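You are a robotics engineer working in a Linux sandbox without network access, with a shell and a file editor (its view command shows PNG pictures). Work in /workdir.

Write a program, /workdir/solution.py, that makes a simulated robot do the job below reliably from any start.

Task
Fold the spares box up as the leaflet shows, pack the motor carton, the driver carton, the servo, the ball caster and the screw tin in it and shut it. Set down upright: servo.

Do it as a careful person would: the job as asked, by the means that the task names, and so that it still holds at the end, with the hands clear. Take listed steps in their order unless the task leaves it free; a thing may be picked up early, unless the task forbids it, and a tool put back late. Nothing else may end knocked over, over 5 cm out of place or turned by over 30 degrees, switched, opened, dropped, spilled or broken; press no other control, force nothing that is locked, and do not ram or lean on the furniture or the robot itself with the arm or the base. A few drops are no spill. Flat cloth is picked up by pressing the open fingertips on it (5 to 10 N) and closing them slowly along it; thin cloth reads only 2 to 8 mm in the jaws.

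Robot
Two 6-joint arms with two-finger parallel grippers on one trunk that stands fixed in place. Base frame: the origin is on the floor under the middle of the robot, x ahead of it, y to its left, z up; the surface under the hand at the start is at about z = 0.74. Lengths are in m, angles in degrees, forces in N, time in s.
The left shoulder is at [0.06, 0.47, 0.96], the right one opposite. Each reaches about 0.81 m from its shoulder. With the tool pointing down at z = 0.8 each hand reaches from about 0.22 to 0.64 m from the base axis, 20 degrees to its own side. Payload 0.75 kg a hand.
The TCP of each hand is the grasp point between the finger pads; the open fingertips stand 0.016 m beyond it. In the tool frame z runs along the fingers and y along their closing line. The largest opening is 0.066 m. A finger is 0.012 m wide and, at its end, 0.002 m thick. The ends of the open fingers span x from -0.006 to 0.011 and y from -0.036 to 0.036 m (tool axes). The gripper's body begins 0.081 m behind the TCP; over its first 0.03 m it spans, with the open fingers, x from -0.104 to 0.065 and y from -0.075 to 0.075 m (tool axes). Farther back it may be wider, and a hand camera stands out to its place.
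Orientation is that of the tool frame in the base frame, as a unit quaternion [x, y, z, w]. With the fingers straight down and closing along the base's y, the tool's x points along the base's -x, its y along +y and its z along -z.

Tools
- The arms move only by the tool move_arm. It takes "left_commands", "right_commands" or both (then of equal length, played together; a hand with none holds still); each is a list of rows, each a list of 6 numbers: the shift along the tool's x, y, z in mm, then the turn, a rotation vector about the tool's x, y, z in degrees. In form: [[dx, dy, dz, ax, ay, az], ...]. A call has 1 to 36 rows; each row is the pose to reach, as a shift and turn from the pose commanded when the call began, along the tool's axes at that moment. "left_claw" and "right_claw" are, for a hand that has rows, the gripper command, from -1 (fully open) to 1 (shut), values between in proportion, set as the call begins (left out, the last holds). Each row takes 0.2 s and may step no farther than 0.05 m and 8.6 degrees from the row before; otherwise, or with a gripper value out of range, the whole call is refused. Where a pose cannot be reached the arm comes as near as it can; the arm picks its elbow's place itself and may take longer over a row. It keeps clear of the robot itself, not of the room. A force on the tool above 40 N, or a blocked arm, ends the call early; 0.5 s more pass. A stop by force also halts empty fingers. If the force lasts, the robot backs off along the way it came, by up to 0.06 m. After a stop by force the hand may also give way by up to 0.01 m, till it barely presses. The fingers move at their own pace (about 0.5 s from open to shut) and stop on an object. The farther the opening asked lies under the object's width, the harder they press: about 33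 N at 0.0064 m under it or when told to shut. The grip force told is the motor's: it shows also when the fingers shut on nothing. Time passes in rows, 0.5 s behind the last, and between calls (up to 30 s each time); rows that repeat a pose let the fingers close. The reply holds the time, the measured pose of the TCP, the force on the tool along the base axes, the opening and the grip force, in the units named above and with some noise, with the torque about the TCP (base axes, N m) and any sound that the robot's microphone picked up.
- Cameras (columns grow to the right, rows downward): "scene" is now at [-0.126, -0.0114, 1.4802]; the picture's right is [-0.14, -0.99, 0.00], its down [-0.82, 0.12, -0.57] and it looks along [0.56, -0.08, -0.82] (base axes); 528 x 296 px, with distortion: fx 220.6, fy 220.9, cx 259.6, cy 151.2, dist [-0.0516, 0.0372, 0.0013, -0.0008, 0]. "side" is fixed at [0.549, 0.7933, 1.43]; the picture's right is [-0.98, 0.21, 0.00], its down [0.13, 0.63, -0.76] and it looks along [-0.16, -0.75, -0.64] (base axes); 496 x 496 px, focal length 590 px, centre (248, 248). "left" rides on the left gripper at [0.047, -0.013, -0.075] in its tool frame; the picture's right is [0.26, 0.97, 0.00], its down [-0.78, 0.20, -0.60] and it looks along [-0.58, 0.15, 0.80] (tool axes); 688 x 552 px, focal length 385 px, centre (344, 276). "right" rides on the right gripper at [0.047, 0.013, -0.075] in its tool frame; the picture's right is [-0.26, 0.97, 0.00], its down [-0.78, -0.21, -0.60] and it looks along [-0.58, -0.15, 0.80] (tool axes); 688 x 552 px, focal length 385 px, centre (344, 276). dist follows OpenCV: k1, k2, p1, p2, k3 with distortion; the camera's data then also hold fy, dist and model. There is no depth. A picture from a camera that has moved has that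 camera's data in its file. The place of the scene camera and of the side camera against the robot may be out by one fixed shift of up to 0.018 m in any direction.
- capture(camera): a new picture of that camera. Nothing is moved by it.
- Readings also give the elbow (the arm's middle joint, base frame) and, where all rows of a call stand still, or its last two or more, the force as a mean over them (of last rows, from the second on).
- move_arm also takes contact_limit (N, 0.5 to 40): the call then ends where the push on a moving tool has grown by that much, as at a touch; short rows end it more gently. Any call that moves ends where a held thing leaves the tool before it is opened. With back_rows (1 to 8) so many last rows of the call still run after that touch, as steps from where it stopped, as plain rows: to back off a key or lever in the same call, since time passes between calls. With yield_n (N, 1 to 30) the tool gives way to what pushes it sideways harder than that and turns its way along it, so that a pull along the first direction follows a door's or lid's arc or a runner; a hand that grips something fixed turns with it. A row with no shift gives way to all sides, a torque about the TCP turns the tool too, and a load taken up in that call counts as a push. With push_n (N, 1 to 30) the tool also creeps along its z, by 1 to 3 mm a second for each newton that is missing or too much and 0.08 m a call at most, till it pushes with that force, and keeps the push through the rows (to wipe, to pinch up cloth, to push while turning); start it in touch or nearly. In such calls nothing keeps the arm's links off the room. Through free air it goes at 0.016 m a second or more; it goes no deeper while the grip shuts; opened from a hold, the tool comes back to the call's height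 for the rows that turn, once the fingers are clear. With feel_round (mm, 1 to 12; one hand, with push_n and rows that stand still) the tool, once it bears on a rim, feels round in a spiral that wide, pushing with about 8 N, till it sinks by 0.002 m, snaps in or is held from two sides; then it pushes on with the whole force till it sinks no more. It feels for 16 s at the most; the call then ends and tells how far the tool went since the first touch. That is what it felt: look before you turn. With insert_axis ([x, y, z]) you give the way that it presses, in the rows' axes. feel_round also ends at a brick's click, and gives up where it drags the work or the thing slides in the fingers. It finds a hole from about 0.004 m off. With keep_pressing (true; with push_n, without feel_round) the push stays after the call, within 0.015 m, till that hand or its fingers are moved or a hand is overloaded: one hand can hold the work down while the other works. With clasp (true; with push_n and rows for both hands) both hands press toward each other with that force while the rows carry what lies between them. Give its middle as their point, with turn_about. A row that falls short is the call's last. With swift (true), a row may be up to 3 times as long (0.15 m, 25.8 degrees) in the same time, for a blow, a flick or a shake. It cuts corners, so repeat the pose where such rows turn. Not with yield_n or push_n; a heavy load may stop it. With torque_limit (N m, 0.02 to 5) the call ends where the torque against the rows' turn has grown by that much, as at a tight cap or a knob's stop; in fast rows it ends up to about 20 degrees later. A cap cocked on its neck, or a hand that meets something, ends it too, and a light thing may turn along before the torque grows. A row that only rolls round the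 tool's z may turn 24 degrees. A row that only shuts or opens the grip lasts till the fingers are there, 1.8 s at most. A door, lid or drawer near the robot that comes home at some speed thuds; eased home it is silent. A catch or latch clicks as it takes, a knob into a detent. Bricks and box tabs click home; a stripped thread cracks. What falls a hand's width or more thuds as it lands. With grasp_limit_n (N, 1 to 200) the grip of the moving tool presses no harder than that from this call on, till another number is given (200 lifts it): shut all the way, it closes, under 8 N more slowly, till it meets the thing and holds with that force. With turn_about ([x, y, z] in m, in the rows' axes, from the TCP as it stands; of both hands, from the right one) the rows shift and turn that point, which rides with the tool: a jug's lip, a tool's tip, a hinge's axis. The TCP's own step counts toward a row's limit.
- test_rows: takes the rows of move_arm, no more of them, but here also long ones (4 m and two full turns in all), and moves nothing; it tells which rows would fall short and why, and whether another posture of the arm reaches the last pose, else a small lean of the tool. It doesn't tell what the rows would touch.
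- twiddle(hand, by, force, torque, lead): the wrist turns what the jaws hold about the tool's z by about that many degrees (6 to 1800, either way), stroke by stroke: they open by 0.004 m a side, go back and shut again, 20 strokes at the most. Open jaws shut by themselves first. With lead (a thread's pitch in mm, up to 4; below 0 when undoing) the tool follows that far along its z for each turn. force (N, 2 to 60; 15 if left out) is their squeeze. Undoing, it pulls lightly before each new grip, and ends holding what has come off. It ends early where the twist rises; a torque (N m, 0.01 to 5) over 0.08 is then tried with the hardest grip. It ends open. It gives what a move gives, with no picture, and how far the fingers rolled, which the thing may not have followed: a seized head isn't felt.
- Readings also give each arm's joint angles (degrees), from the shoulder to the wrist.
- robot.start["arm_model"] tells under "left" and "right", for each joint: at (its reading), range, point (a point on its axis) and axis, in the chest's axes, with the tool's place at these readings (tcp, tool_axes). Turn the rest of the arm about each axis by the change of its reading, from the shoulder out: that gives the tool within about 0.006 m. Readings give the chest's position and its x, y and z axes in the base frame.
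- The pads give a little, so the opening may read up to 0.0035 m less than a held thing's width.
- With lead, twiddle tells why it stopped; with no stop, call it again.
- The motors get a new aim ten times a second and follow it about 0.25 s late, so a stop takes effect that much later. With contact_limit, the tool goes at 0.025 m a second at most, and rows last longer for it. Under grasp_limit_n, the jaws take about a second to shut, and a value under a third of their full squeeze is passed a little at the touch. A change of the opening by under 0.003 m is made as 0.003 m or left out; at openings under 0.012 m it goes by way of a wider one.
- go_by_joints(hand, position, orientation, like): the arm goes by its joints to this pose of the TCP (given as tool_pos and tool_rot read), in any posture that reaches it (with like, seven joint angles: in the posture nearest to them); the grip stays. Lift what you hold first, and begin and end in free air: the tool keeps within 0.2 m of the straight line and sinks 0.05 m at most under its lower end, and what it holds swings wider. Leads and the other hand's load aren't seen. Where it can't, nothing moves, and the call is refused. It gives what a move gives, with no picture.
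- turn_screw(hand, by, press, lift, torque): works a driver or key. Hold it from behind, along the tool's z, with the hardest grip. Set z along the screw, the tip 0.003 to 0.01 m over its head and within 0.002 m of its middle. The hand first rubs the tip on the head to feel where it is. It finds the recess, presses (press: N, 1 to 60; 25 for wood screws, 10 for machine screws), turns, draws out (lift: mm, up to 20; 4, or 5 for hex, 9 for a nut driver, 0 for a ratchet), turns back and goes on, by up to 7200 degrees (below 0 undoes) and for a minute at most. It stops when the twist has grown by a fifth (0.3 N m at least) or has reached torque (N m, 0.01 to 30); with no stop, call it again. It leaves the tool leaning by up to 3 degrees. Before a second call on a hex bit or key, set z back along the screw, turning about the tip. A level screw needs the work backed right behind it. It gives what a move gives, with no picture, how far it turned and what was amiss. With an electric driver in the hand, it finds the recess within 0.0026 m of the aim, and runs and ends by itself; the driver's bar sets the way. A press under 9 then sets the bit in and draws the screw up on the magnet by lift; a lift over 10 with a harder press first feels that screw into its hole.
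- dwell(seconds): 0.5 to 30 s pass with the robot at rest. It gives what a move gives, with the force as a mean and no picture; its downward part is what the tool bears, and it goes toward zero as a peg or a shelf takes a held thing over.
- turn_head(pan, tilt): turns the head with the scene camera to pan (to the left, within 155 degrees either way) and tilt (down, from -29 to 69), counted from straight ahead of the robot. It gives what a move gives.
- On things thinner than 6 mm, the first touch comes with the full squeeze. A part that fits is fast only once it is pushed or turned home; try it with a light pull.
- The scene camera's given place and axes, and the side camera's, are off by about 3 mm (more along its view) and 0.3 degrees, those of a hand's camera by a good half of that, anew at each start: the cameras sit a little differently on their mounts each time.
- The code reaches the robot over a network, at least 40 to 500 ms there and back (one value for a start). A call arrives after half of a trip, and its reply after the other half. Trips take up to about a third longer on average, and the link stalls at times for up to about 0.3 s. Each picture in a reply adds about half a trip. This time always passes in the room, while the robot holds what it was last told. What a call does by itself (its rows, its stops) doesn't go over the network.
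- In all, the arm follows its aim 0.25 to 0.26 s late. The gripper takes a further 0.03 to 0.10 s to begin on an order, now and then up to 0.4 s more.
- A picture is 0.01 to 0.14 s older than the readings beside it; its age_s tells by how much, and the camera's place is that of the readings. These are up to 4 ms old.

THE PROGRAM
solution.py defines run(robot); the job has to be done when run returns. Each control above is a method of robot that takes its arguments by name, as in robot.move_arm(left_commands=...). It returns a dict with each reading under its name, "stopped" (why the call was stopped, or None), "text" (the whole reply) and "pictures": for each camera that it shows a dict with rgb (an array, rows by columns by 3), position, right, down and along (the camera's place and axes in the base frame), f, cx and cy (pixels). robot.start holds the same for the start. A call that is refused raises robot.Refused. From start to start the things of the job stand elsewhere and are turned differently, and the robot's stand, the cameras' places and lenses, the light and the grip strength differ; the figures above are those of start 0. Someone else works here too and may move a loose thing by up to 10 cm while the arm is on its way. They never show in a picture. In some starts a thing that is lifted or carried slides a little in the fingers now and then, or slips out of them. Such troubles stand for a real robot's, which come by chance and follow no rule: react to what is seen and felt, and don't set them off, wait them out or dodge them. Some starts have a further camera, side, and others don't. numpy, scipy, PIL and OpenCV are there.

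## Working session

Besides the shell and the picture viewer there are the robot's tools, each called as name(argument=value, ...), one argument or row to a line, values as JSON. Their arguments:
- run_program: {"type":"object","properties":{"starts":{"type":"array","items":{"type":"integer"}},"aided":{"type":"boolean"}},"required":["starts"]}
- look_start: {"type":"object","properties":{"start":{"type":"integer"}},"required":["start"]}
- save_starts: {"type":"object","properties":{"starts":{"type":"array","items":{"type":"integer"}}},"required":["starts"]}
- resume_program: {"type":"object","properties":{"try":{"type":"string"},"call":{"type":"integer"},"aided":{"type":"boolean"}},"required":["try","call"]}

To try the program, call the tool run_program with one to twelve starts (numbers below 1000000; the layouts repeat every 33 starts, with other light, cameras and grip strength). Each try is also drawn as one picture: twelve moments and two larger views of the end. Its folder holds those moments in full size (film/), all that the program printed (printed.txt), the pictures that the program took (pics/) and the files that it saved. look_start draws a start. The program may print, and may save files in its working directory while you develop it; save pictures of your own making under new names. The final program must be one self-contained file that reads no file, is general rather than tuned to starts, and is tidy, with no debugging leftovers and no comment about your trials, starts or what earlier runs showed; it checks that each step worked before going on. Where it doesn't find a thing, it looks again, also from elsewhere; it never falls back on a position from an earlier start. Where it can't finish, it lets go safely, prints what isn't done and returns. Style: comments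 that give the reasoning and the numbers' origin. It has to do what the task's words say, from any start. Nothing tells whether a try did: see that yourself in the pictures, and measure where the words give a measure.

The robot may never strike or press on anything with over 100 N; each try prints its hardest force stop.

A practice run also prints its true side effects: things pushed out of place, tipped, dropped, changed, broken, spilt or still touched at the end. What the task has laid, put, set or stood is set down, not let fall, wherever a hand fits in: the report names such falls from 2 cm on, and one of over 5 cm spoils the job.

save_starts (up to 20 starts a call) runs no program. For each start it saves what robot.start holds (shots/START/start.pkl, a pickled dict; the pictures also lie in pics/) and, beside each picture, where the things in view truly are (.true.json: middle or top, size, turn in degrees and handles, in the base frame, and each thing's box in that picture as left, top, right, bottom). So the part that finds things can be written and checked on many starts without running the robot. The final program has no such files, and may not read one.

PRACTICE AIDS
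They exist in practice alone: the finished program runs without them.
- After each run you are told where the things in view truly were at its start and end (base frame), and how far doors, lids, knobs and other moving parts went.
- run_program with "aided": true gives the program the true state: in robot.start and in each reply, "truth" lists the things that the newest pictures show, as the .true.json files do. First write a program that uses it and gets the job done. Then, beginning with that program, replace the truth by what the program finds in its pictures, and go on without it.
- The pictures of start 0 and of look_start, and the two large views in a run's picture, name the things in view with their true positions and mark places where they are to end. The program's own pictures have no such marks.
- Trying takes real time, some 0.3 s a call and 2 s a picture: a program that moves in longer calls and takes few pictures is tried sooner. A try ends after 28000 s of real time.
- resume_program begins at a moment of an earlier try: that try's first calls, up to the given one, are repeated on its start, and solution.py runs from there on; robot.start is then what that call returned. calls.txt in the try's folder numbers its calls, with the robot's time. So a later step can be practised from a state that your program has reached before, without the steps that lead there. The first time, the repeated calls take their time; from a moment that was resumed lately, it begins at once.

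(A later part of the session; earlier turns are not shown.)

```bash
cd /workdir; cat src/a_head.py src/b_arm.py src/c_box.py
```

```text
"""Fold the spares box from its flat blank, pack the five things into it and shut it.

The arms' readings are some degrees off, so they are first calibrated by showing the flat blank to
the hands' cameras. From then on a model of the blank is fitted to the pictures after every step,
and a step is repeated until the pictures, the jaws' opening or a click show that it has worked.

The card springs back by about half of each bend. So every crease is bent well past its place and
held there for a while, until it stays by itself. The order is the leaflet's: side walls, ears,
front wall, contents, lid. The lid's creases are only prepared early, while the box is still empty
and may be tipped.

Poses are 4 x 4 matrices in the base frame, in metres. Places on the box are in the box's frame,
in millimetres. Angles are in degrees unless they are multiplied by DEG.
"""
import re
from collections import namedtuple
from functools import partial
from itertools import islice, product, tee

import cv2
import numpy as np
from scipy.spatial.transform import Rotation as Rot

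HANDS = ("left", "right")
TABLE = 0.74            # height of the table top, as the task gives it
UP = np.array([0.0, 0.0, 1.0])
DEG = np.pi / 180


class GiveUp(Exception):
    """A step could not be done, even after trying again."""


class Upset(Exception):
    """Something unexpected has happened: let go, look again and start the step anew."""


# ---------------------------------------------------------------- geometry

def unit(v):
    v = np.asarray(v, float)
    return v / np.linalg.norm(v, axis=-1, keepdims=True)


def turn(axis, angle):
    """Rotation matrix about a unit axis (Rodrigues), angle in radians."""
    x, y, z = axis
    k = np.array([[0, -z, y], [z, 0, -x], [-y, x, 0]])
    return np.eye(3) + np.sin(angle) * k + (1 - np.cos(angle)) * (k @ k)


def rotvec(R):
    """Rotation vector (radians) of a rotation matrix or a pose."""
    return cv2.Rodrigues(np.ascontiguousarray(R[:3, :3]))[0][:, 0]


def pose(R=None, p=(0, 0, 0)):
    T = np.eye(4)
    if R is not None:
        T[:3, :3] = R
    T[:3, 3] = p
    return T


def twist(x):
    """Pose from a shift and a rotation vector."""
    return pose(cv2.Rodrigues(np.array(x[3:6], float))[0], x[:3])


def inv(T):
    R = T[:3, :3].T
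    return pose(R, -R @ T[:3, 3])


def apply(T, P):
    return np.asarray(P, float) @ T[:3, :3].T + T[:3, 3]


def shifted(T, d):
    return pose(T[:3, :3], T[:3, 3] + d)


def blend(A, B, s):
    """The pose that lies the share s of the way from A to B."""
    R = A[:3, :3] @ cv2.Rodrigues(s * rotvec(A[:3, :3].T @ B[:3, :3]))[0]
    return pose(R, (1 - s) * A[:3, 3] + s * B[:3, 3])


def about(T, point, axis, angle):
    """The pose T, turned about an axis through a point."""
    R = turn(unit(axis), angle * DEG)
    return pose(R, point - R @ point) @ T


def on_table(x, y, angle):
    return pose(turn(UP, angle * DEG), (x, y, TABLE))


def apart(A, B):
    """Distance and angle between two poses."""
    return np.linalg.norm(A[:3, 3] - B[:3, 3]), np.linalg.norm(rotvec(A[:3, :3].T @ B[:3, :3]))


def wrap(a):
    return (a + np.pi) % (2 * np.pi) - np.pi


def tool_axes(along, closing):
    """Tool orientation: fingers along `along`, closing line nearest to `closing`."""
    z = unit(along)
    y = unit(closing - z * np.dot(closing, z))
    return np.stack([np.cross(y, z), y, z], 1)


# ---------------------------------------------------------------- the arms

JOINTS = [0, 1, 3, 4, 5, 6]             # the third joint of the readings is a dummy
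TIP = np.array([0.005, 0.0, 0.016])     # end of the shut fingers in the tool frame
OPEN = 0.066                            # the jaws' largest opening
WRIST = 0.2                             # from the TCP back to where the three wrist axes meet
FULL = 200                              # this grasp limit lifts the limit


class Arm:
    """Kinematics of one arm, the errors of its readings and the friction of its joints."""

    # Spread of the error terms before anything is seen: joint zeros (6), shift (3) and
    # tilt (2) of the base, sag of shoulder and elbow per N m (2), scale of the waist (1),
    # and the seat of the hand camera (6). They follow the task's "millimetres and degrees".
    SPREAD = np.r_[np.array([1.2, 1.5, 1.5, 3, 3, 3]) * DEG, [0.004] * 3, [0.5 * DEG] * 2,
                   [0.06 * DEG] * 2, 0.006, [0.0016] * 3, [0.2 * DEG] * 3]

    # N m per radian of each joint, measured from how far the tool gives under a load.
    STIFF = np.array([120.0, 265, 227, 25, 60, 20])

    def __init__(self, start, hand):
        self.hand = hand
        self.side = 1 if hand == "left" else -1
        model, chest = start["arm_model"][hand], np.array(start["chest position"])
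        self.q0 = np.radians(model["at"])[JOINTS]
        self.points = np.array(model["point"])[JOINTS] + chest
        self.axes = unit(np.array(model["axis"])[JOINTS])
        self.limits = np.radians(model["range"])[JOINTS]
        self.home = pose(Rot.from_matrix(np.array(model["tool_axes"]).T).as_matrix(),
                         model["tcp"] + chest)
        self.shoulder = self.points[1]
        # The camera's seat on the gripper, as the task describes it.
        self.mount = pose(Rot.from_euler("ZXZ", [-90 - 14.83 * self.side, 36.65, 180],
                                         degrees=True).as_matrix(),
                          (0.0474, -0.0126 * self.side, -0.0753))
        self.errors = np.zeros(len(self.SPREAD))
        self.q = self.q0.copy()
        self.command = self.home.copy()     # pose that the motors were last told
        self.goal = None                    # true pose last aimed at
        self.aim = None                     # its joints, and which way and how far each turned last
        self.width = start[hand + "_width"]
        # Command less reading while a joint turns up or down; refined from every free move.
        self.lag_up = np.radians([0.18, -0.12, 0.06, 0.35, 0.3, 0.15])
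        self.lag_down = np.radians([-0.22, -2.45, -0.8, -0.25, -0.35, -0.3])

    def chain(self, q):
        """Nominal tool pose, and each joint's point and axis."""
        R, t = np.eye(3), np.zeros(3)
        points, axes = np.empty((6, 3)), np.empty((6, 3))
        for j in range(6):
            p = self.points[j]
            points[j], axes[j] = R @ p + t, R @ self.axes[j]
            r = turn(self.axes[j], q[j] - self.q0[j])
            t = t + R @ (p - r @ p)
            R = R @ r
        return pose(R, t) @ self.home, points, axes

    def weight(self, q):
        """Rough torque of the arm's own weight (0.7, 0.75 and 1.9 kg) on shoulder and elbow, in N m."""
        _, points, _ = self.chain(q)
        radial = unit(points[4] - points[1] - UP * (points[4] - points[1])[2])
        r = (points - points[1]) @ radial
        elbow = 9.81 * (0.7 * (r[3] - r[2]) + 0.75 * (r[5] - r[2]))
        return np.array([elbow + 9.81 * 1.9 * r[2], elbow])

    def actual(self, q, errors=None):
        """True tool pose at the joint readings q."""
        e = self.errors if errors is None else errors
        bent = q + e[:6]
        # The errors that vary are counted from a posture in the middle of the work.
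        bent[0] += e[13] * (q[0] - 0.9)
        bent[1:3] += e[11:13] * (self.weight(q) - (7.0, 3.0))
        base = twist(np.r_[0, 0, 0, e[9:11], 0])
        base[:3, 3] = e[6:9] + self.shoulder - base[:3, :3] @ self.shoulder
        return base @ self.chain(bent)[0]

    def camera(self, q, errors=None):
        """True pose of the hand's camera at the joint readings q."""
        e = self.errors if errors is None else errors
        return self.actual(q, e) @ self.mount @ twist(e[14:20])

    def nominal_joints(self, T, q):
        """Damped Newton steps to the joints at which the nominal tool is at T."""
        for _ in range(40):
            C, points, axes = self.chain(q)
            miss = np.r_[T[:3, 3] - C[:3, 3], 0.2 * rotvec(T[:3, :3] @ C[:3, :3].T)]
            if miss @ miss < 1e-9:
                break
            J = np.vstack([np.cross(axes, C[:3, 3] - points).T, 0.2 * axes.T])
            step = np.linalg.solve(J.T @ J + 2e-5 * np.eye(6), J.T @ miss)
            q = np.clip(q + step * min(1, 0.4 / max(abs(step).max(), 1e-9)), *self.limits.T)
        return q, np.linalg.norm(miss)

    def posture(self, T):
        """Joints for T with the elbow up and the wrist bent down: first the wrist's place, then its turn."""
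        centre = T[:3, 3] - WRIST * T[:3, 2]
        q = np.r_[self.q0[0], 0.3, 1.1, 0, 0, 0]
        for _ in range(12):
            _, points, axes = self.chain(q)
            J = np.cross(axes[:3], points[4] - points[:3]).T
            step = np.linalg.solve(J.T @ J + 1e-4 * np.eye(3), J.T @ (centre - points[4]))
            q[:3] = np.clip(q[:3] + np.clip(step, -0.5, 0.5), *self.limits[:3].T)
        C, _, axes = self.chain(q)
        F = np.stack([axes[3], axes[4], np.cross(axes[3], axes[4])], 1)
        q[3:] = Rot.from_matrix(F.T @ T[:3, :3] @ C[:3, :3].T @ F).as_euler("XYX")
        q[5] *= np.sign(axes[3] @ axes[5])
        return np.clip(q, *self.limits.T)

    def solve(self, T, q):
        """Joint readings near q at which the tool truly is at T, and the miss left over."""
        for _ in range(6):
            aim = T @ inv(self.actual(q)) @ self.chain(q)[0]
            last, (q, miss) = q, self.nominal_joints(aim, q)
            if abs(q - last).max() < 0.004:
                break
        return q, miss

    def read(self, reply):
        """The pose reading is finer than the joint readings, so it is used to refine them."""
        h = self.hand
        T = pose(Rot.from_quat(reply[h + "_tool_rot"]).as_matrix(), reply[h + "_tool_pos"])
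        q = np.radians(reply[h + "_joint angles"])[JOINTS]
        C, points, axes = self.chain(q)
        w = np.array([1 / 1e-4] * 3 + [1 / 1e-3] * 3)
        J = np.vstack([np.cross(axes, C[:3, 3] - points).T, axes.T]) * w[:, None]
        miss = np.r_[T[:3, 3] - C[:3, 3], rotvec(T[:3, :3] @ C[:3, :3].T)] * w
        self.q = q + np.linalg.solve(J.T @ J + np.eye(6) / 1e-3 ** 2, J.T @ miss)
        self.width = reply[h + "_width"]

    @property
    def now(self):
        """Where the tool truly is."""
        return self.actual(self.q)

    def lags(self, q):
        """Middle and half width of the band of lags in which the joints stick.

        The shoulder sags with the weight on it, and half of its friction grows likewise.
        """
        load = np.ones(6)
        load[1] = self.weight(q)[0] / 7.0
        return (self.lag_up + self.lag_down) / 2 * load, (self.lag_up - self.lag_down) / 4 * (1 + load)

    def commands(self, poses, hold, relax, push=None, firm=True):
        """Motor poses that lead the tool through the true poses in spite of friction.

        A joint starts to turn only when its command leads it by the lag, so the lag is
        added in the direction in which each joint has to go. With `relax` the command
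        then returns to the middle of that band, where the joints do not creep. For a `push`
        (N) the command also leads by as much as the joints give under it, and if the push is
        to be `firm`, the shoulder's friction is overcome as well.
        """
        q = at = self.q
        lead = np.zeros(6)
        moved = np.zeros(6)
        out = []
        for T in poses:
            q, miss = self.solve(T, q)
            if miss > 0.004:
                raise Upset(f"the {self.hand} arm cannot reach {T[:3, 3].round(3)}")
            step = q - at
            go = abs(step) > 0.04 * DEG
            moved = np.where(go, np.where(np.sign(step) == lead, moved, 0) + abs(step), moved)
            lead = np.where(go, np.sign(step), lead)
            at = np.where(go, q, at)
            sag, band = self.lags(q)
            bend = np.zeros(6)
            if push is not None:
                C, points, axes = self.chain(q)
                bend = np.cross(axes, apply(C, TIP) - points) @ push / self.STIFF
                if firm:
                    lead[1] = np.sign(bend[1])
            out.append(self.chain(q + bend + sag + lead * band)[0])
        self.aim = (q, lead, moved)
        out += [out[-1]] * hold
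        if relax:
            out.append(self.chain(q + sag)[0])
        return out

    def learn(self):
        """Refine the lags from where a move through free air has ended."""
        q, lead, moved = self.aim
        miss = np.clip(q - self.q, -0.6 * DEG, 0.6 * DEG)
        gain = np.where(moved > 1.0 * DEG, 0.25, 0.0)
        self.lag_up += gain * miss * (lead > 0)
        self.lag_down += gain * miss * (lead < 0)
        self.lag_down = np.minimum(self.lag_down, self.lag_up)


def line(A, poses, step, angle=7 * DEG):
    """Poses from A through `poses`, no more than `step` apart."""
    out = []
    for B in poses:
        d, a = apart(A, B)
        n = int(max(d / step, a / angle) - 1e-6) + 1
        out += [blend(A, B, (i + 1) / n) for i in range(n)]
        A = B
    return out


class Body:
    """Moves the two arms in terms of true poses."""

    def __init__(self, robot):
        self.robot = robot
        self.arms = {h: Arm(robot.start, h) for h in HANDS}
        self.load = None        # the loose thing that is being carried
        self.clicks = 0         # how many have been heard
        self.take(robot.start)

    def take(self, reply):
        """Take in the readings and sounds of a reply."""
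        self.clicks += sum(t.count("click") for t in reply["text"].splitlines() if t.startswith("heard"))
        for arm in self.arms.values():
            arm.read(reply)
        return reply

    def send(self, hand, commands, width=None, **extra):
        """Play motor poses, in as many calls as it takes. A touch ends them if `extra` asks for that."""
        arm = self.arms[hand]
        if width is not None:
            extra[hand + "_claw"] = float(np.clip(1 - 2 * width / OPEN, -1, 1))
        while commands:
            # A call takes 36 rows, and a row may step 0.05 m and 8.6 degrees.
            rows = line(arm.command, commands, 0.048, 8.3 * DEG)
            rows, commands = rows[:36], rows[36:]
            steps = [inv(arm.command) @ row for row in rows]
            arm.command = rows[-1]
            extra[hand + "_commands"] = [np.r_[E[:3, 3] * 1000, rotvec(E) / DEG].tolist() for E in steps]
            reply = self.take(self.robot.move_arm(**extra))
            why = reply["stopped"] or ("out of reach" in reply["text"] and "a pose is out of reach")
            if why:
                # After a stop the robot aims both hands at where they are.
                for stopped in self.arms.values():
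                    stopped.command = stopped.chain(stopped.q)[0]
                row = re.search(r"stopped in row (\d+)", reply["text"])
                # Card that slides between the pads is reported as lost; the move goes on.
                if "held thing" in why and row and not self.load:
                    commands = rows[int(row[1]) - 1:] + commands
                elif "contact_limit" in extra and "held thing" not in why:
                    return
                else:
                    raise Upset(why)

    def follow(self, hand, poses, step=0.03, width=None, hold=1, relax=True, push=None, firm=True,
               onward=False, free=False, **extra):
        """Lead the hand through true poses, by `step` a row, and `hold` the last for so many rows.

        The jaws go to `width`. The way starts where the hand is, or `onward` from its last aim.
        `free` says that nothing is touched, so that the miss at the end tells of the friction.
        """
        arm = self.arms[hand]
        way = line(arm.goal if onward else arm.now, poses, step)
        arm.goal = poses[-1]
        self.send(hand, arm.commands(way, hold, relax and push is None, push, firm), width, **extra)
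        if free:
            arm.learn()

    def press(self, hand, poses, push, most=20, width=None):
        """Go from pose to pose against a spring. The force that it takes (up to `most`) is found from
        the arm's give, which is far steadier than the force readings, and is returned."""
        arm, push = self.arms[hand], np.array(push, float)
        for T in poses:
            self.follow(hand, [T], step=0.008, width=width, hold=0, push=push, firm=False, onward=True)
            C, points, axes = arm.chain(arm.q)
            J = np.cross(axes, apply(C, TIP) - points)
            push = push + 0.6 * np.linalg.solve(J.T / arm.STIFF @ J, apply(T, TIP) - apply(arm.now, TIP))
            push *= min(1, most / max(np.linalg.norm(push), 1e-6))
            self.note("  press %s %s" % (push.round(), (1000 * (apply(arm.now, TIP) - apply(T, TIP))).round()), hand)
        return push

    def settle(self, hand, T, within=0.001, tries=3):
        """Repeat the aim until the readings put the fingertips on it. True if they were found there."""
        arm = self.arms[hand]
        for _ in range(tries):
            if np.linalg.norm(apply(arm.now, TIP) - apply(T, TIP)) < within:
                return True
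            self.follow(hand, [T])
        return False

    def jump(self, hand, T):
        """Go by the joints through free air; this also fixes what the motors are told."""
        arm = self.arms[hand]
        self.swing(hand, arm.solve(T, arm.posture(T))[0])
        arm.goal = T

    def swing(self, hand, q, depth=3):
        """Go to these joint readings."""
        arm = self.arms[hand]
        C = arm.chain(q + arm.lags(q)[0])[0]
        try:
            self.take(self.robot.go_by_joints(hand=hand, position=C[:3, 3].tolist(),
                                              orientation=Rot.from_matrix(C[:3, :3]).as_quat().tolist(),
                                              like=np.insert(np.degrees(q), 2, 0).tolist()))
        except self.robot.Refused as refusal:
            # A wide swing is refused; its halves stay nearer to their straight lines.
            if not depth:
                raise Upset(f"the {hand} arm finds no way") from refusal
            self.swing(hand, (arm.q + q) / 2, depth - 1)
            self.swing(hand, q, depth - 1)
        else:
            arm.command = C

    def grip(self, hand, width, rows=3, **extra):
        """Move the jaws alone; they need about three rows for their whole way."""
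        self.send(hand, [self.arms[hand].command] * rows, width, **extra)


# ---------------------------------------------------------------- the blank

# Box frame, in mm: origin under the middle of the floor, u across towards the side wall
# that is far from the robot, v towards the lid, z up. Sizes were measured on the blank.
CARD = 3.0
FRONT_WALL = 0.0115     # m: the rolled front wall is three layers of card, and has some play
U, V, Z = np.eye(3)
NEAR, FAR, FRONT, REAR = -1, 1, -1, 1


def mirrored(half):
    """A whole outline from its half on the far side."""
    return half + [(-u, v) for u, v in reversed(half)]


def blank():
    """Each panel's parent, a point of its crease, its way out from there and its outline."""
    panels = {
        "floor": (None, (0, 0), V, mirrored([(91.5, -76.5), (91.5, 76.5)])),
        "front": ("floor", (0, -76.5), -V, mirrored([(94.3, -121.5), (94.3, -76.5)])),
        "rim": ("front", (0, -121.5), -V, mirrored([(89.9, -128.5), (90, -121.5)])),
        "inner": ("rim", (0, -128.5), -V, mirrored([(33, -171.7), (35, -175), (67, -175), (69, -171.7),
                                                    (87.3, -171.7), (89.9, -128.5)])),
        "back": ("floor", (0, 76.5), V, mirrored([(92.5, 76.5), (92.5, 121.7)])),
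        "lid": ("back", (0, 121.7), V, mirrored([(88.2, 121.7), (88.2, 265)])),
        "flap": ("lid", (0, 265), V, mirrored([(82.7, 265), (70.7, 302)])),
    }
    for s in (NEAR, FAR):
        def flip(points):
            return [(s * u, v) for u, v in points[::s]]
        panels["side", s] = ("floor", (91.5 * s, 0), s * U,
                             flip([(91.5, -74.3), (137.5, -74.3), (137.5, 74.3), (91.5, 74.3)]))
        panels["ear", s, FRONT] = (("side", s), (115 * s, -73.5), -V, flip(
            [(95.7, -132.3), (125.5, -132.3), (136, -112.3), (136, -73.5), (95.7, -73.5)]))
        panels["ear", s, REAR] = (("side", s), (115 * s, 73.5), V, flip(
            [(95.2, 73.5), (135.7, 73.5), (135.7, 106), (125.7, 126.2), (95.2, 126.2)]))
        panels["wing", s] = ("lid", (87 * s, 200), s * U, flip(
            [(87, 128), (95, 129.8), (103, 135), (110, 143), (117, 154), (124.7, 167.5),
             (124.7, 243.8), (87, 258.5)]))
    return panels


PANELS = blank()
CREASES = list(PANELS)[1:]


def fold(angles):
    """Where each panel of the flat blank goes (4 x 4, mm) at these crease angles (degrees)."""
    frames = {"floor": np.eye(4)}
    for name in CREASES:
        parent, point, out, _ = PANELS[name]
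        R = turn(np.cross(out, Z), angles.get(name, 0) * DEG)
        p = np.r_[point, CARD / 2]
        frames[name] = frames[parent] @ pose(R, p - R @ p)
    return frames
```

```bash
cd /workdir; cat v/t_lie2.py; cat v/ed.py; cat v/topple.py; cat v/sum.sh v/brief.sh; grep -n "LYING\|inspect servo\|find servo\|match servo" runs/071_start156/log.txt | head -40
```

```text
from x3 import *
import glob,os
def variants():
    c=LYING['ball caster']
    yield 'old',c
    for nm_,p in (('A',[block(46,3,20,26)+(0,-.0095,0),block(18,19,22,26)+(0,.0015,0)]),
                  ('B',[block(44,3,22,26)+(0,-.0095,0),block(18,13,22,26)+(0,-.0015,0)]),
                  ('C',[block(44,4,24,25)+(0,-.0095,0),block(16,12,24,25)+(0,-.0015,0)])):
        yield nm_,c._replace(parts=p)
for run,ns in (('070_start0',(191,197,206,209,212,216)),('070_start2',(160,175,179,185)),('070_start4',(179,193,197,203)),('070_start6',(207,211,217))):
    S=load_shots(run,lambda h:h['cam']=='right' and min(abs(h['n']-n) for n in ns)<1)
    for s in S:
        v=View(s['pic'],s['camera']);v.rgb[cv2.dilate(v.cover(faces(s['box'],s['angles'])),np.ones((3,3)))>0]=0.01
        t=s['things']['ball caster'];c=apply(s['gauge'],t['centre']);near=on_table(*c[:2],0)
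        seam=-0.21
        o='%s:%d t%d y%d up%.2f'%(run[-1],s['n'],t.get('tilt',0),t['yaw'],locate(v,THINGS['ball caster'],near,0.03,seam)[0])
        for k,th in variants():
            sc,T=locate(v,th,near,0.03,seam);o+=' | %s %.2f %s %d'%(k,sc,((T[:2,3]-c[:2])*1000).round().astype(int),rotvec(T)[2]/DEG)
        print(o)
for run,ns in (('070_start0',(150,154,171)),('070_start2',(137,154)),('070_start3',(114,132,135)),('070_start4',(156,173)),('070_start6',(136,153)),('070_start7',(138,142))):
    for s in load_shots(run,lambda h:h['cam']=='right' and h['n'] in ns):
        v=View(s['pic'],s['camera']);v.rgb[cv2.dilate(v.cover(faces(s['box'],s['angles'])),np.ones((3,3)))>0]=0.01
        t=s['things']['servo'];c=apply(s['gauge'],t['centre']);near=on_table(*c[:2],0)
        sc,T=locate(v,LYING['servo'],near,0.03,-0.21)
        print('servo',run[-1],s['n'],t.get('tilt'),t['yaw'],'up %.2f'%locate(v,THINGS['servo'],near,0.03,-0.21)[0],'ly %.2f'%sc,((T[:2,3]-c[:2])*1000).round(),round(rotvec(T)[2]/DEG))
def sub(f,old,new):
    f='/workdir/src/'+f if '/' not in f else f
    s=open(f).read();assert s.count(old)==1,(s.count(old),old[:60]);open(f,'w').write(s.replace(old,new))
"""practice only: lay a thing on its side with the robot, then forget that it happened"""
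from x3 import *
def topple(e,name):
    for k in range(3):
        if name not in e.things: e.find_all([name])
        if name not in e.things or not e.inspect(name,e.things[name]): e.p('TOPPLE not found');return False
        if (e.shapes[name] is not THINGS[name]): return True
        thing=THINGS[name];H=e.clutter(name)
        for tilt,spin,flip in product((30,40,20),(0,180),(1,-1)):
            T=e.things[name]@pose(turn(UP,spin*DEG))
            R=tool_axes([0,np.sin(tilt*DEG),-np.cos(tilt*DEG)],flip*U)
            G=pose(R,np.array([0,0.001,0.4*tall(thing)])-R@TIP)
            edge=about(np.eye(4),V*thing.width/2,U,-70)
            poses=[shifted(T@blend(np.eye(4),edge,s),UP*0.02) for s in np.linspace(0,1,12)]
            goal=shifted(poses[-1],-UP*0.016)
            if e.room(T@G,H)>-0.003 and e.handy(T@G) and e.handy(goal@G) and e.passable([W@G for W in poses],H):
                was=e.things[name]
                e.shift(name,Grasp(0,T,G,thing.width if thing.round else long(thing),OPEN,tilt),[T,*poses,goal])
                e.things[name]=was;e.away('right');e.cap('scene');e.p('TOPPLED',name,e.tthings[name].get('tilt'),np.round(e.tthings[name]['centre'],3),e.tthings[name]['yaw']);return True
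        e.p('TOPPLE parks');e.map_table()
        if not e.park(name): break
    e.p('TOPPLE failed');return False
def short(e):
    e.calibrate();e.find_all(THINGS);e.map_table()
    for name in ('servo','ball caster'):
        try:
            if not topple(e,name): continue
            e.p('missing',e.find_all([name]))
            for k in range(4):
                if not e.inspect(name,e.things[name]) : break
                t=e.tthings[name];e.p('state',name,(e.shapes[name] is not THINGS[name]),t.get('tilt'),np.round(1000*(np.array(t['centre'])-(inv(e.gauge)@e.things[name])[:3,3])),t['yaw'],round(rotvec(e.things[name])[2]/DEG))
                if not (e.shapes[name] is not THINGS[name]): break
                e.map_table()
                if not e.stow(name): e.p('STUCK');break
                e.cap('right')
        except Upset as m:
            e.p('UPSET',m);e.withdraw()
    e.withdraw()

def full(e):
    """whole job; servo and/or caster are laid over just before packing"""
    whole_to(e,0,8)
    place=e.place('pack');e.slide(place);e.let_go();e.saw();e.map_table()
    for name in ('servo','ball caster'):
        try: topple(e,name)
        except Upset as m: e.p('UPSET in topple',m);e.withdraw()
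        e.shapes[name]=THINGS[name]
    e.mark('toppled');whole(e,9)
def whole_to(e,first,last):
    e.calibrate();e.mark('calibrated')
    for k,(text,step,doubts) in enumerate(e.steps()):
        if first<=k<=last: e.do(step,doubts);e.mark('%d %s'%(k,text))
# sum.sh NNN : end state of each start
for d in /workdir/runs/$1_*; do echo "$(basename $d) $(grep -h '^[0-9]* things' $d/log.txt | tail -1 | cut -d' ' -f3- | tr -d ' ') $(grep -h '^[0-9]* {' $d/log.txt | grep -o "'\(rim\|inner\|lid\|flap\|back\)': [0-9]*" | tr -d "' " | tr '\n' ' ') $(grep -c UPSET $d/log.txt)U $(grep END $d/log.txt | cut -d' ' -f3-)"; done
# brief.sh RUN [from] [to]
awk -v a=${2:-0} -v b=${3:-99999} '$1>=a && $1<=b' /workdir/runs/$1/log.txt | grep -v "^[0-9]*   press\|in box.*False\|^[0-9]* \(down\|shut\|pinched\|held\|ear clamp\|ear over\|third\|half\|narrow\)" | sed -e 's/rim=90\/[0-9]* inner=90\/[0-9]* //' | cut -c1-${W:-150}
9:104 find servo 0.42 (0.390 0.084 20) 
10:107   match servo 0.44 lying 0.33 (0.390 0.084 20) 
11:107 inspect servo 0.44 (0.390 0.084 20) 
109:577   match servo 0.43 lying 0.32 (0.360 0.003 1) back=33 rim=79 flap=60 lid=4
110:577 inspect servo 0.43 (0.360 0.003 1) 
131:632 inspect ball caster 0.64 LYING (0.360 0.003 1) 
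140:658 inspect ball caster 0.69 LYING (0.360 0.003 1) 
170:728   match servo 0.38 lying 0.32 (0.360 0.003 1) 
171:728 inspect servo 0.38 (0.360 0.003 1) 
178:736 find servo 0.46 (0.360 0.003 1) 
179:739   match servo 0.38 lying 0.31 (0.360 0.003 1) 
180:739 inspect servo 0.38 (0.360 0.003 1) 
181:739 find servo 0.38 (0.360 0.003 1) 
182:742   match servo 0.46 lying 0.32 (0.360 0.003 1) 
183:742 inspect servo 0.46 (0.360 0.003 1) 
184:746   match servo 0.47 lying 0.32 (0.360 0.003 1) 
185:746 inspect servo 0.47 (0.360 0.003 1) 
197:773   match servo 0.47 lying 0.32 (0.360 0.003 1) 
198:773 inspect servo 0.47 (0.360 0.003 1) 
199:777   match servo 0.46 lying 0.32 (0.360 0.003 1) 
200:777 inspect servo 0.46 (0.360 0.003 1) 
212:803   match servo 0.46 lying 0.32 (0.360 0.003 1) 
213:803 inspect servo 0.46 (0.360 0.003 1) 
214:807   match servo 0.45 lying 0.32 (0.360 0.003 1) 
215:807 inspect servo 0.45 (0.360 0.003 1) 
227:835   match servo 0.46 lying 0.32 (0.360 0.003 1) 
228:835 inspect servo 0.46 (0.360 0.003 1) 
229:839   match servo 0.46 lying 0.33 (0.360 0.003 1) 
230:839 inspect servo 0.46 (0.360 0.003 1) 
242:865   match servo 0.46 lying 0.32 (0.360 0.003 1) 
243:865 inspect servo 0.46 (0.360 0.003 1) 
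244:869   match servo 0.47 lying 0.32 (0.360 0.003 1) 
245:869 inspect servo 0.47 (0.360 0.003 1) 
257:896   match servo 0.45 lying 0.32 (0.360 0.003 1) 
258:896 inspect servo 0.45 (0.360 0.003 1) 
259:900   match servo 0.45 lying 0.32 (0.360 0.003 1) 
260:900 inspect servo 0.45 (0.360 0.003 1) 
272:929   match servo 0.46 lying 0.32 (0.360 0.003 1) 
273:929 inspect servo 0.46 (0.360 0.003 1) 
274:933   match servo 0.45 lying 0.32 (0.360 0.003 1) 
```

```bash
cd /workdir; cat src/e_watch.py
```

```text
# ---------------------------------------------------------------- knowing where things are

# Views for the calibration: place on the blank, distance, lean back and aside, roll. They
# were picked by covariance analysis to leave about 0.6 mm at the fingertips during the work.
POSTURES = ((0, 0.3, 10, 0, 50), (0.04, 0.35, 10, -25, 100), (0.08, 0.3, 60, -25, 100),
            (0, 0.35, 45, -45, -50), (0.08, 0.35, 10, -45, 0), (0, 0.25, 60, 0, -150),
            (0.08, 0.3, 10, 25, -100), (0, 0.3, -10, 25, -50), (0.08, 0.3, -10, 45, 50),
            (0.08, 0.25, 10, 45, 150), (0.08, 0.35, 30, 25, 50))
ITEM_HEIGHT = 0.032     # of the tallest loose thing, which may stand anywhere
FLAT = dict.fromkeys(CREASES, 0.0)
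# Corners of the gripper's slide and of its two cameras (tool frame), from the hand's pictures.
HULL = np.array([(x, y, z) for xs, ys, zs in (((-35, 0, 35), range(-78, 79, 26), (-112, -75)),
                                              ((-120, -88, -55), (-22, 0, 22), (-150, -95)),
                                              ((65,), (-28, 28), (-100, -78)))
                 for x in xs for y in ys for z in zs]) / 1000
PLATFORM = np.where(GRID[..., 0] < 0.19, 0.1, 0)      # the robot's own, beside the table


def hand_points(T, width=OPEN):
    """Points on the hand's outside. The fingers widen by 0.026 m over their 0.076 m."""
    fingers = [(x + k * flare, side * (width / 2 + y * (0.002 + k * 0.026)), 0.016 - k * 0.076)
               for side in (-1, 1) for k in (0, 0.15, 0.3, 0.5, 0.75, 1)
               for x, flare in ((0, -0.034), (0.01, 0.018)) for y in (0, 1)]
    return apply(T, np.vstack([fingers, HULL]))


def stated(picture):
    """The camera's pose as the picture gives it."""
    axes = np.stack([picture[k] for k in ("right", "down", "along")], 1)
    return pose(Rot.from_matrix(axes).as_matrix(), picture["position"])


class Watcher(Body):
    """Calibrates the arms on the flat blank, then keeps track of the box and its creases."""

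    def __init__(self, robot):
        super().__init__(robot)
        self.head, self.head_error = None, np.zeros(6)      # the scene camera's stated pose, and its error
        self.box, self.angles = None, dict(FLAT)
        self.edge = self.seam = None    # x of the table's near edge; y where it meets the grey bench
        self.plain = self.brown = None  # the cells that are bare, and those of the brown table
        self.last_seen = None           # the cells' colours at the last look
        # Heights over the table. Till it is seen, the leaflet is taken to be as near as can be.
        self.ground = np.maximum(np.clip(2 * (GRID[..., 0] - 0.53), 0, 0.3), PLATFORM)

    def picture(self, name):
        return self.robot.capture(camera=name)["pictures"][name]

    def view(self, name, width=OPEN):
        """A new picture with its camera's true pose; a hand's own fingers are blacked out."""
        if name == "scene":
            picture = self.picture(name)
            self.head = stated(picture)
            return View(picture, self.head @ twist(self.head_error), (0.0005, 0.02 * DEG))
        # Shut fingers would hide much; the wrist settles while they open.
        self.grip(name, width, grasp_limit_n=FULL)
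        arm = self.arms[name]
        view = View(self.picture(name), arm.camera(arm.q))
        fingers = hand_points(arm.now, arm.width)[:-len(HULL)].reshape(2, -1, 3)
        for finger in fingers:
            outline = cv2.convexHull(view.project(finger).round().astype(np.int32))
            cv2.fillConvexPoly(view.rgb, outline, (0.01,) * 3)
        return view

    def reaches(self, hand, T, bent=14):
        """Whether T is well within reach, with the wrist `bent` enough to turn every way."""
        arm = self.arms[hand]
        q, miss = arm.solve(T, arm.posture(T))
        spare = np.ptp(arm.limits, axis=1) / 2 - abs(q - arm.limits.mean(1))
        return miss < 0.001 and q[4] >= bent * DEG and np.all(spare > np.radians([4, 2, 10, 4, 4, 4]))

    def box_heights(self, spare=4):
        """How high the box stands over each cell, with some cells to spare round it."""
        card = np.zeros(self.ground.shape, np.float32)
        for P in faces(self.box, self.angles) if self.box is not None else []:
            card = np.maximum(card, grid_cover([P]) * np.float32(P[:, 2].max() - TABLE))
        return cv2.dilate(card, np.ones((2 * spare + 1,) * 2))

    def heights(self, least=ITEM_HEIGHT):
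        """How high anything may stand over each cell."""
        return np.maximum(np.maximum(self.ground, least), self.box_heights())

    def room(self, T, heights, width=OPEN):
        """By how much the hand at T clears these heights."""
        P = hand_points(T, width)
        return np.min(P[:, 2] - TABLE - lookup(heights, P))

    def travel(self, hand, T, depth=2):
        """Go by the joints; where that would swing the hand into something, by a point above."""
        arm, heights = self.arms[hand], self.heights()
        way = [arm.actual(q) for q in np.linspace(arm.q, arm.solve(T, arm.posture(T))[0], 13)]
        room = [self.room(W, heights) for W in way]
        worst = int(np.argmin(room))
        if depth and room[worst] < min(0.03, room[0] - 0.004, room[-1] - 0.004):
            inward = unit((arm.shoulder - way[worst][:3, 3]) * (1, 1, 0))
            for k in np.arange(0.04, 0.2, 0.02):
                via = shifted(way[worst], k * (UP + 0.5 * inward))
                if self.room(via, heights) > 0.05 and self.reaches(hand, via, 0):
                    self.travel(hand, via, depth - 1)
                    self.travel(hand, T, depth - 1)
                    return
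        self.jump(hand, T)

    def viewpoint(self, hand, target, distance, back=0, aside=0, roll=0):
        """Tool pose from which the hand's camera sees the target, clear of the fingers; or None.

        The hand leans `back` towards its shoulder and `aside`, and further back if it must.
        """
        arm = self.arms[hand]
        out, heights = unit((target - arm.shoulder) * (1, 1, 0)), self.heights()
        across = np.cross(UP, out)
        for more, farther in sorted(product(range(0, 48, 8), (0, 0.04, 0.08)), key=lambda c: c[0] + 200 * c[1]):
            along = np.tan(min(back + more, 65) * DEG) * out + np.tan(aside * DEG) * across - UP
            R = tool_axes(along, across) @ turn(Z, roll * DEG)
            sight = (distance + farther) * unit([-0.42, 0.11 * arm.side, 0.9])
            T = pose(R, target - R @ (arm.mount[:3, 3] + sight))
            if self.room(T, heights) > 0.035 and self.reaches(hand, T, 0):
                return T
        return None

    def above(self, T, way=UP, least=0.0):
        """The pose moved that way till the hand is clear of everything."""
        heights = self.heights()
        for k in np.arange(least, 0.2, 0.01):
            if self.room(shifted(T, k * way), heights) > 0.02:
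                break
        return shifted(T, k * way)

    def rise(self, hand):
        """Lift the hand clear of everything."""
        T = self.above(self.arms[hand].now)
        if apart(T, self.arms[hand].now)[0] > 0.005:
            self.follow(hand, [T], hold=0, relax=False)

    def away(self, hand):
        """Take the arm out of the other's way and out of the head camera's view of the work."""
        side = self.arms[hand].side
        T = pose(tool_axes([0.1, 0, -1], V), [0.33, 0.5 * side, 1.02])
        if apart(T, self.arms[hand].now)[0] > 0.03:
            self.rise(hand)
            self.travel(hand, T)

    def find_blank(self):
        """Search all that the arms can reach, with the head in several directions. Returns the view."""
        for pan, tilt in ((5, 55), (20, 50), (-10, 60)):
            self.take(self.robot.turn_head(pan=pan, tilt=tilt))
            view = self.view("scene")
            score, box = search(view, on_table(0.42, 0.12, 0), FLAT, 0.3, range(-60, 61, 3))
            if score > 0.55:
                self.box = fit([view], box, FLAT, (0.006, 2 * DEG), {})[0]
                return view
        raise GiveUp("the flat blank is not to be seen")

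    def sighting(self, name, view):
        """The camera's pose against the flat blank and the matrix that weighs its error, if enough shows."""
        view.spread = np.repeat([0.012, 2.5 * DEG], 3)
        _, _, count, cov = fit([view], self.box, FLAT, (1e-6, 1e-6), {})
        if count < 70:
            return []
        weight = np.linalg.inv(np.linalg.cholesky(cov[3:, 3:] / 4 + np.diag(np.repeat([2e-4, 4e-4], 3) ** 2)))
        return [(name, self.head if name == "scene" else self.arms[name].q, inv(self.box) @ view.camera, weight)]

    def adjust(self, sightings, box):
        """Find the errors of arms and head, and the blank's place, that explain all sightings
        (Gauss-Newton). Returns each sighting's miss, in units of its own spread."""
        spread = np.r_[Arm.SPREAD, Arm.SPREAD, [0.009] * 3, [0.3 * DEG] * 3, 0.03, 0.03, 0.1]
        own = {"left": np.arange(20), "right": np.arange(20, 40), "scene": np.arange(40, 46)}

        def place(e):
            return box @ twist([*e[46:48], 0, 0, 0, e[48]])

        def miss(x, name, reading, seen, weight):
            e = x * spread
            errors = e[own[name]]
            camera = reading @ twist(errors) if name == "scene" else self.arms[name].camera(reading, errors)
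            E = inv(place(e) @ seen) @ camera
            return weight @ np.r_[E[:3, 3], rotvec(E)]

        x, nudge = np.zeros(len(spread)), 1e-4 * np.eye(len(spread))
        for k in range(5):
            misses = np.array([miss(x, *s) for s in sightings])
            H, g = np.eye(len(x)), x.copy()
            for s, r in zip(sightings, misses):
                J = np.zeros((6, len(x)))
                for i in (*own[s[0]], 46, 47, 48):
                    J[:, i] = (miss(x + nudge[i], *s) - r) / 1e-4
                w = 1 if k < 2 else 1 / (1 + r @ r / 36)    # once it is near, outliers count less
                H, g = H + w * J.T @ J, g + w * J.T @ r
            x -= np.linalg.solve(H, g)
        e = x * spread
        self.box, self.head_error = place(e), e[own["scene"]]
        for hand in HANDS:
            self.arms[hand].errors = e[own[hand]]
        return misses

    def feel_friction(self, hand):
        """Up and down through free air over the place of work, to learn the joints' lags."""
        T = pose(tool_axes(-UP, V), (0.4, 0.05 * self.arms[hand].side, TABLE + 0.07))
        self.travel(hand, T)
        for height in (0.04, 0) * 4:
            self.follow(hand, [shifted(T, UP * height)], free=True)

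    def calibrate(self):
        """Show the flat blank to each hand's camera in postures as varied as the work's."""
        for hand in HANDS:
            self.grip(hand, OPEN)
            self.away(hand)
        for _ in range(3):
            first = self.find_blank()
            box, sightings = self.box, self.sighting("scene", first)
            for hand in HANDS:
                arm = self.arms[hand]
                for k, (v, distance, back, aside, roll) in enumerate(POSTURES):
                    target = apply(self.box, [0, 0.02 + v * arm.side, 0])
                    T = self.viewpoint(hand, target, distance, back, aside * arm.side, roll * arm.side)
                    if T is None:
                        continue
                    self.travel(hand, T)
                    view = self.view(hand)
                    reach = 0.08 if k == 0 else 0.024       # the first view takes out most of the error
                    found = search(view, self.box, FLAT, reach, np.linspace(-125, 125, 11) * reach)[1]
                    view.camera = self.box @ inv(found) @ view.camera
                    sightings += self.sighting(hand, view)
                    if k % 3 == 0:
                        self.adjust(sightings, box)
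                self.feel_friction(hand)
                self.away(hand)
            misses = self.adjust(sightings, box)
            self.report(sightings, misses)
            before = self.box
            view = self.find_blank()
            names = [s[0] for s, m in zip(sightings, misses) if np.linalg.norm(m) < 8]
            # If someone has shifted the blank meanwhile, the sightings do not belong together.
            if apart(before, self.box)[0] < 0.003 and min(map(names.count, HANDS)) >= 5:
                self.map_fixtures(view)
                return
        raise GiveUp("the hands' cameras do not agree about the blank")

    def hidden(self, view):
        """The cells of the table that the box hides in this view."""
        return grid_cover([cast(P, view.camera[:3, 3]) for P in faces(self.box, self.angles)])

    def survey(self, view):
        """Map what is bare of the brown table and of the grey bench to its right. Returns the first."""
        c, x = view.colours(view.project(GRID)), GRID[..., 0]
        under_box = cv2.dilate(self.hidden(view), np.ones((5, 5))) > 0
        wood = (is_wood(c) & (c[..., 1] > 0.7) | under_box) & (x > 0.24)
        rows = (x[:, 0] > 0.27) & (x[:, 0] < 0.78)
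        seam = int(np.argmax(wood[rows].mean(0) > 0.4))
        shade = np.log(c / np.median(c[rows, max(seam - 10, 0):max(seam - 2, 1)], (0, 1)))
        bench = (np.ptp(shade, axis=2) < 0.1) & (abs(shade[..., 1]) < 0.2)
        wood[:, :seam] = bench[:, seam:] = False
        self.seam, self.plain = GRID[0, seam, 1], wood | bench
        self.plain[:, seam - 2:seam + 2] = self.plain[:, seam - 3, None] & self.plain[:, seam + 2, None]
        return wood

    def map_fixtures(self, view):
        """Map what stays where it is: the table's edge, the leaflets and what is on the bench."""
        c, x, y = view.colours(view.project(GRID)), GRID[..., 0], GRID[..., 1]
        wood = self.survey(view)
        self.edge = x[np.argmax(wood[:, y[0] >= self.seam].mean(1) > 0.3), 0]
        # The leaflets face the robot and lean back by 29 degrees, so they rise with the distance.
        white = cv2.morphologyEx(np.uint8(is_card(c) & ~self.plain & (x > 0.5)), cv2.MORPH_CLOSE, np.ones((5, 1)))
        sheets = cv2.morphologyEx(white, cv2.MORPH_OPEN, np.ones((25, 25)))
        foot = np.float32(np.where(sheets.any(0), x[sheets.argmax(0), 0], 9))[None]
        foot[foot > cv2.erode(foot, np.ones((1, 25))) + 0.014] = 9     # slanting edges are only perspective
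        rise = np.clip(1.9 * (x + 0.008 - cv2.erode(foot, np.ones((1, 3)))), 0, 0.3)
        # Farther on the bench stand someone else's things, which are all kept clear of.
        self.ground = np.maximum(np.where(y < self.seam - 0.18, np.maximum(self.ground, 0.05), rise), PLATFORM)
        # Only where the table is known to be brown does white mean card.
        table = cv2.morphologyEx(np.uint8(wood), cv2.MORPH_CLOSE, np.ones((21, 21)))
        self.brown = cv2.erode(table, np.ones((3, 3))) * (rise == 0)
        self.last_seen = c

    def evidence(self, view):
        """For each pixel, +1 for card before the brown table and -1 for the bare table."""
        rims = cv2.findContours(np.uint8(self.brown), cv2.RETR_EXTERNAL, cv2.CHAIN_APPROX_NONE)[0]
        known = view.cover([GRID[r[:, 0, 1], r[:, 0, 0]] for r in rims])
        tint = np.log(view.rgb[..., 2] / view.rgb[..., 0])      # 0.32 where they mix half and half
        valid = (tint > -0.17) & (tint < 0.75) & (view.rgb[..., 1] > np.interp(tint, [0.1, 0.3], [0.4, 0.85]))
        return np.clip((tint - 0.32) / 0.15, -1, known) * valid

    def look(self, ranges, far=False, close=True):
        """Measure the box, and the creases that may lie anywhere in their `ranges`.

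        The head's camera looks across the box, and the left hand's, from `close` by, along it. The
        `far` side wall rises along both lines of sight, unless the hand goes right over it.
        """
        views = []
        if close:
            self.rise("left")
            target = apply(self.box, [0.05 * far, 0.03, 0.02])
            T = self.viewpoint("left", target, 0.42, 12, -10, 40 + 30 * far)
            if T is not None:
                self.travel("left", T)
                views.append(self.view("left"))
        views.append(self.view("scene"))
        box, angles = self.track(views, ranges)
        shape = self.evidence(views[-1])[views[-1].cover(faces(box, angles)) > 0]
        if np.mean(shape < -0.5) > 0.15 or np.mean(shape > 0.5) < 0.15:
            raise Upset("the box does not look as it should")
        self.box, self.angles = box, angles
        self.last_seen = views[-1].colours(views[-1].project(GRID))

    def track(self, views, ranges):
        """The box's pose and crease angles that agree best with the views."""
        signs, cameras = [self.evidence(v) for v in views], [v.camera for v in views]

        def agreement(box, angles):
            shape = faces(box, angles)
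            covered = sum(np.sum(e * v.cover(shape)) for e, v in zip(signs, views))
            # Where the pictures cannot tell, the expected angle wins.
            return covered - 3 * sum(abs(angles[n] - self.angles[n]) for n in ranges)

        def fitted(box, angles, doubt):
            for view, camera in zip(views, cameras):
                view.camera = camera
            loose = {n: doubt if n in ranges else 0.7 for n in CREASES if n in ranges or abs(angles[n]) > 3}
            return fit(views, box, angles, (0.005, 1.5 * DEG), loose)[:2]

        def refine(box):
            # Most of the outline does not depend on the doubtful creases, so the box comes first.
            box, angles = fitted(box, self.angles, 10)
            # The lid rides on the back wall, so these two are also tried together.
            for names in [("back", "lid")] * ("lid" in ranges) + [(n,) for n in ranges] * 2:
                tried = [[np.clip(angles[n], *ranges[n]), *np.arange(*ranges[n], 4.0 * len(names))] for n in names]
                angles = max([{**angles, **dict(zip(names, a))} for a in product(*tried)],
                             key=lambda a: agreement(box, a))
            found = fitted(box, angles, 3)
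            return agreement(*found), found

        score, best = refine(self.box)
        # Someone may have moved the box, or it may have slid under the hand.
        slid = search(views[-1], self.box, best[1], 0.14, range(-36, 37, 3), self.brown)[1]
        gap, turned = apart(slid, best[0])
        if gap > 0.008 or turned > 3 * DEG:
            best = max((score, best), refine(slid), key=lambda found: found[0])[1]
        # A crease that was bent right over comes to rest more repeatably than it can be seen.
        angles = {n: best[1][n] if n in ranges and (a < 60 or abs(best[1][n] - a) > 10) else a
                  for n, a in self.angles.items()}
        return fitted(best[0], angles, 0.7)[0], angles

    def check_box(self, most=40):
        """If many cells show table where the last look had card, someone has shifted the box."""
        view = self.view("scene")
        bare = is_card(self.last_seen) & is_wood(view.colours(view.project(GRID))) & (self.hidden(view) > 0)
        self.note("bare %d" % bare.sum()) if bare.sum() > 15 else None
        if bare.sum() > most:
            raise Upset("the box has been moved")
```

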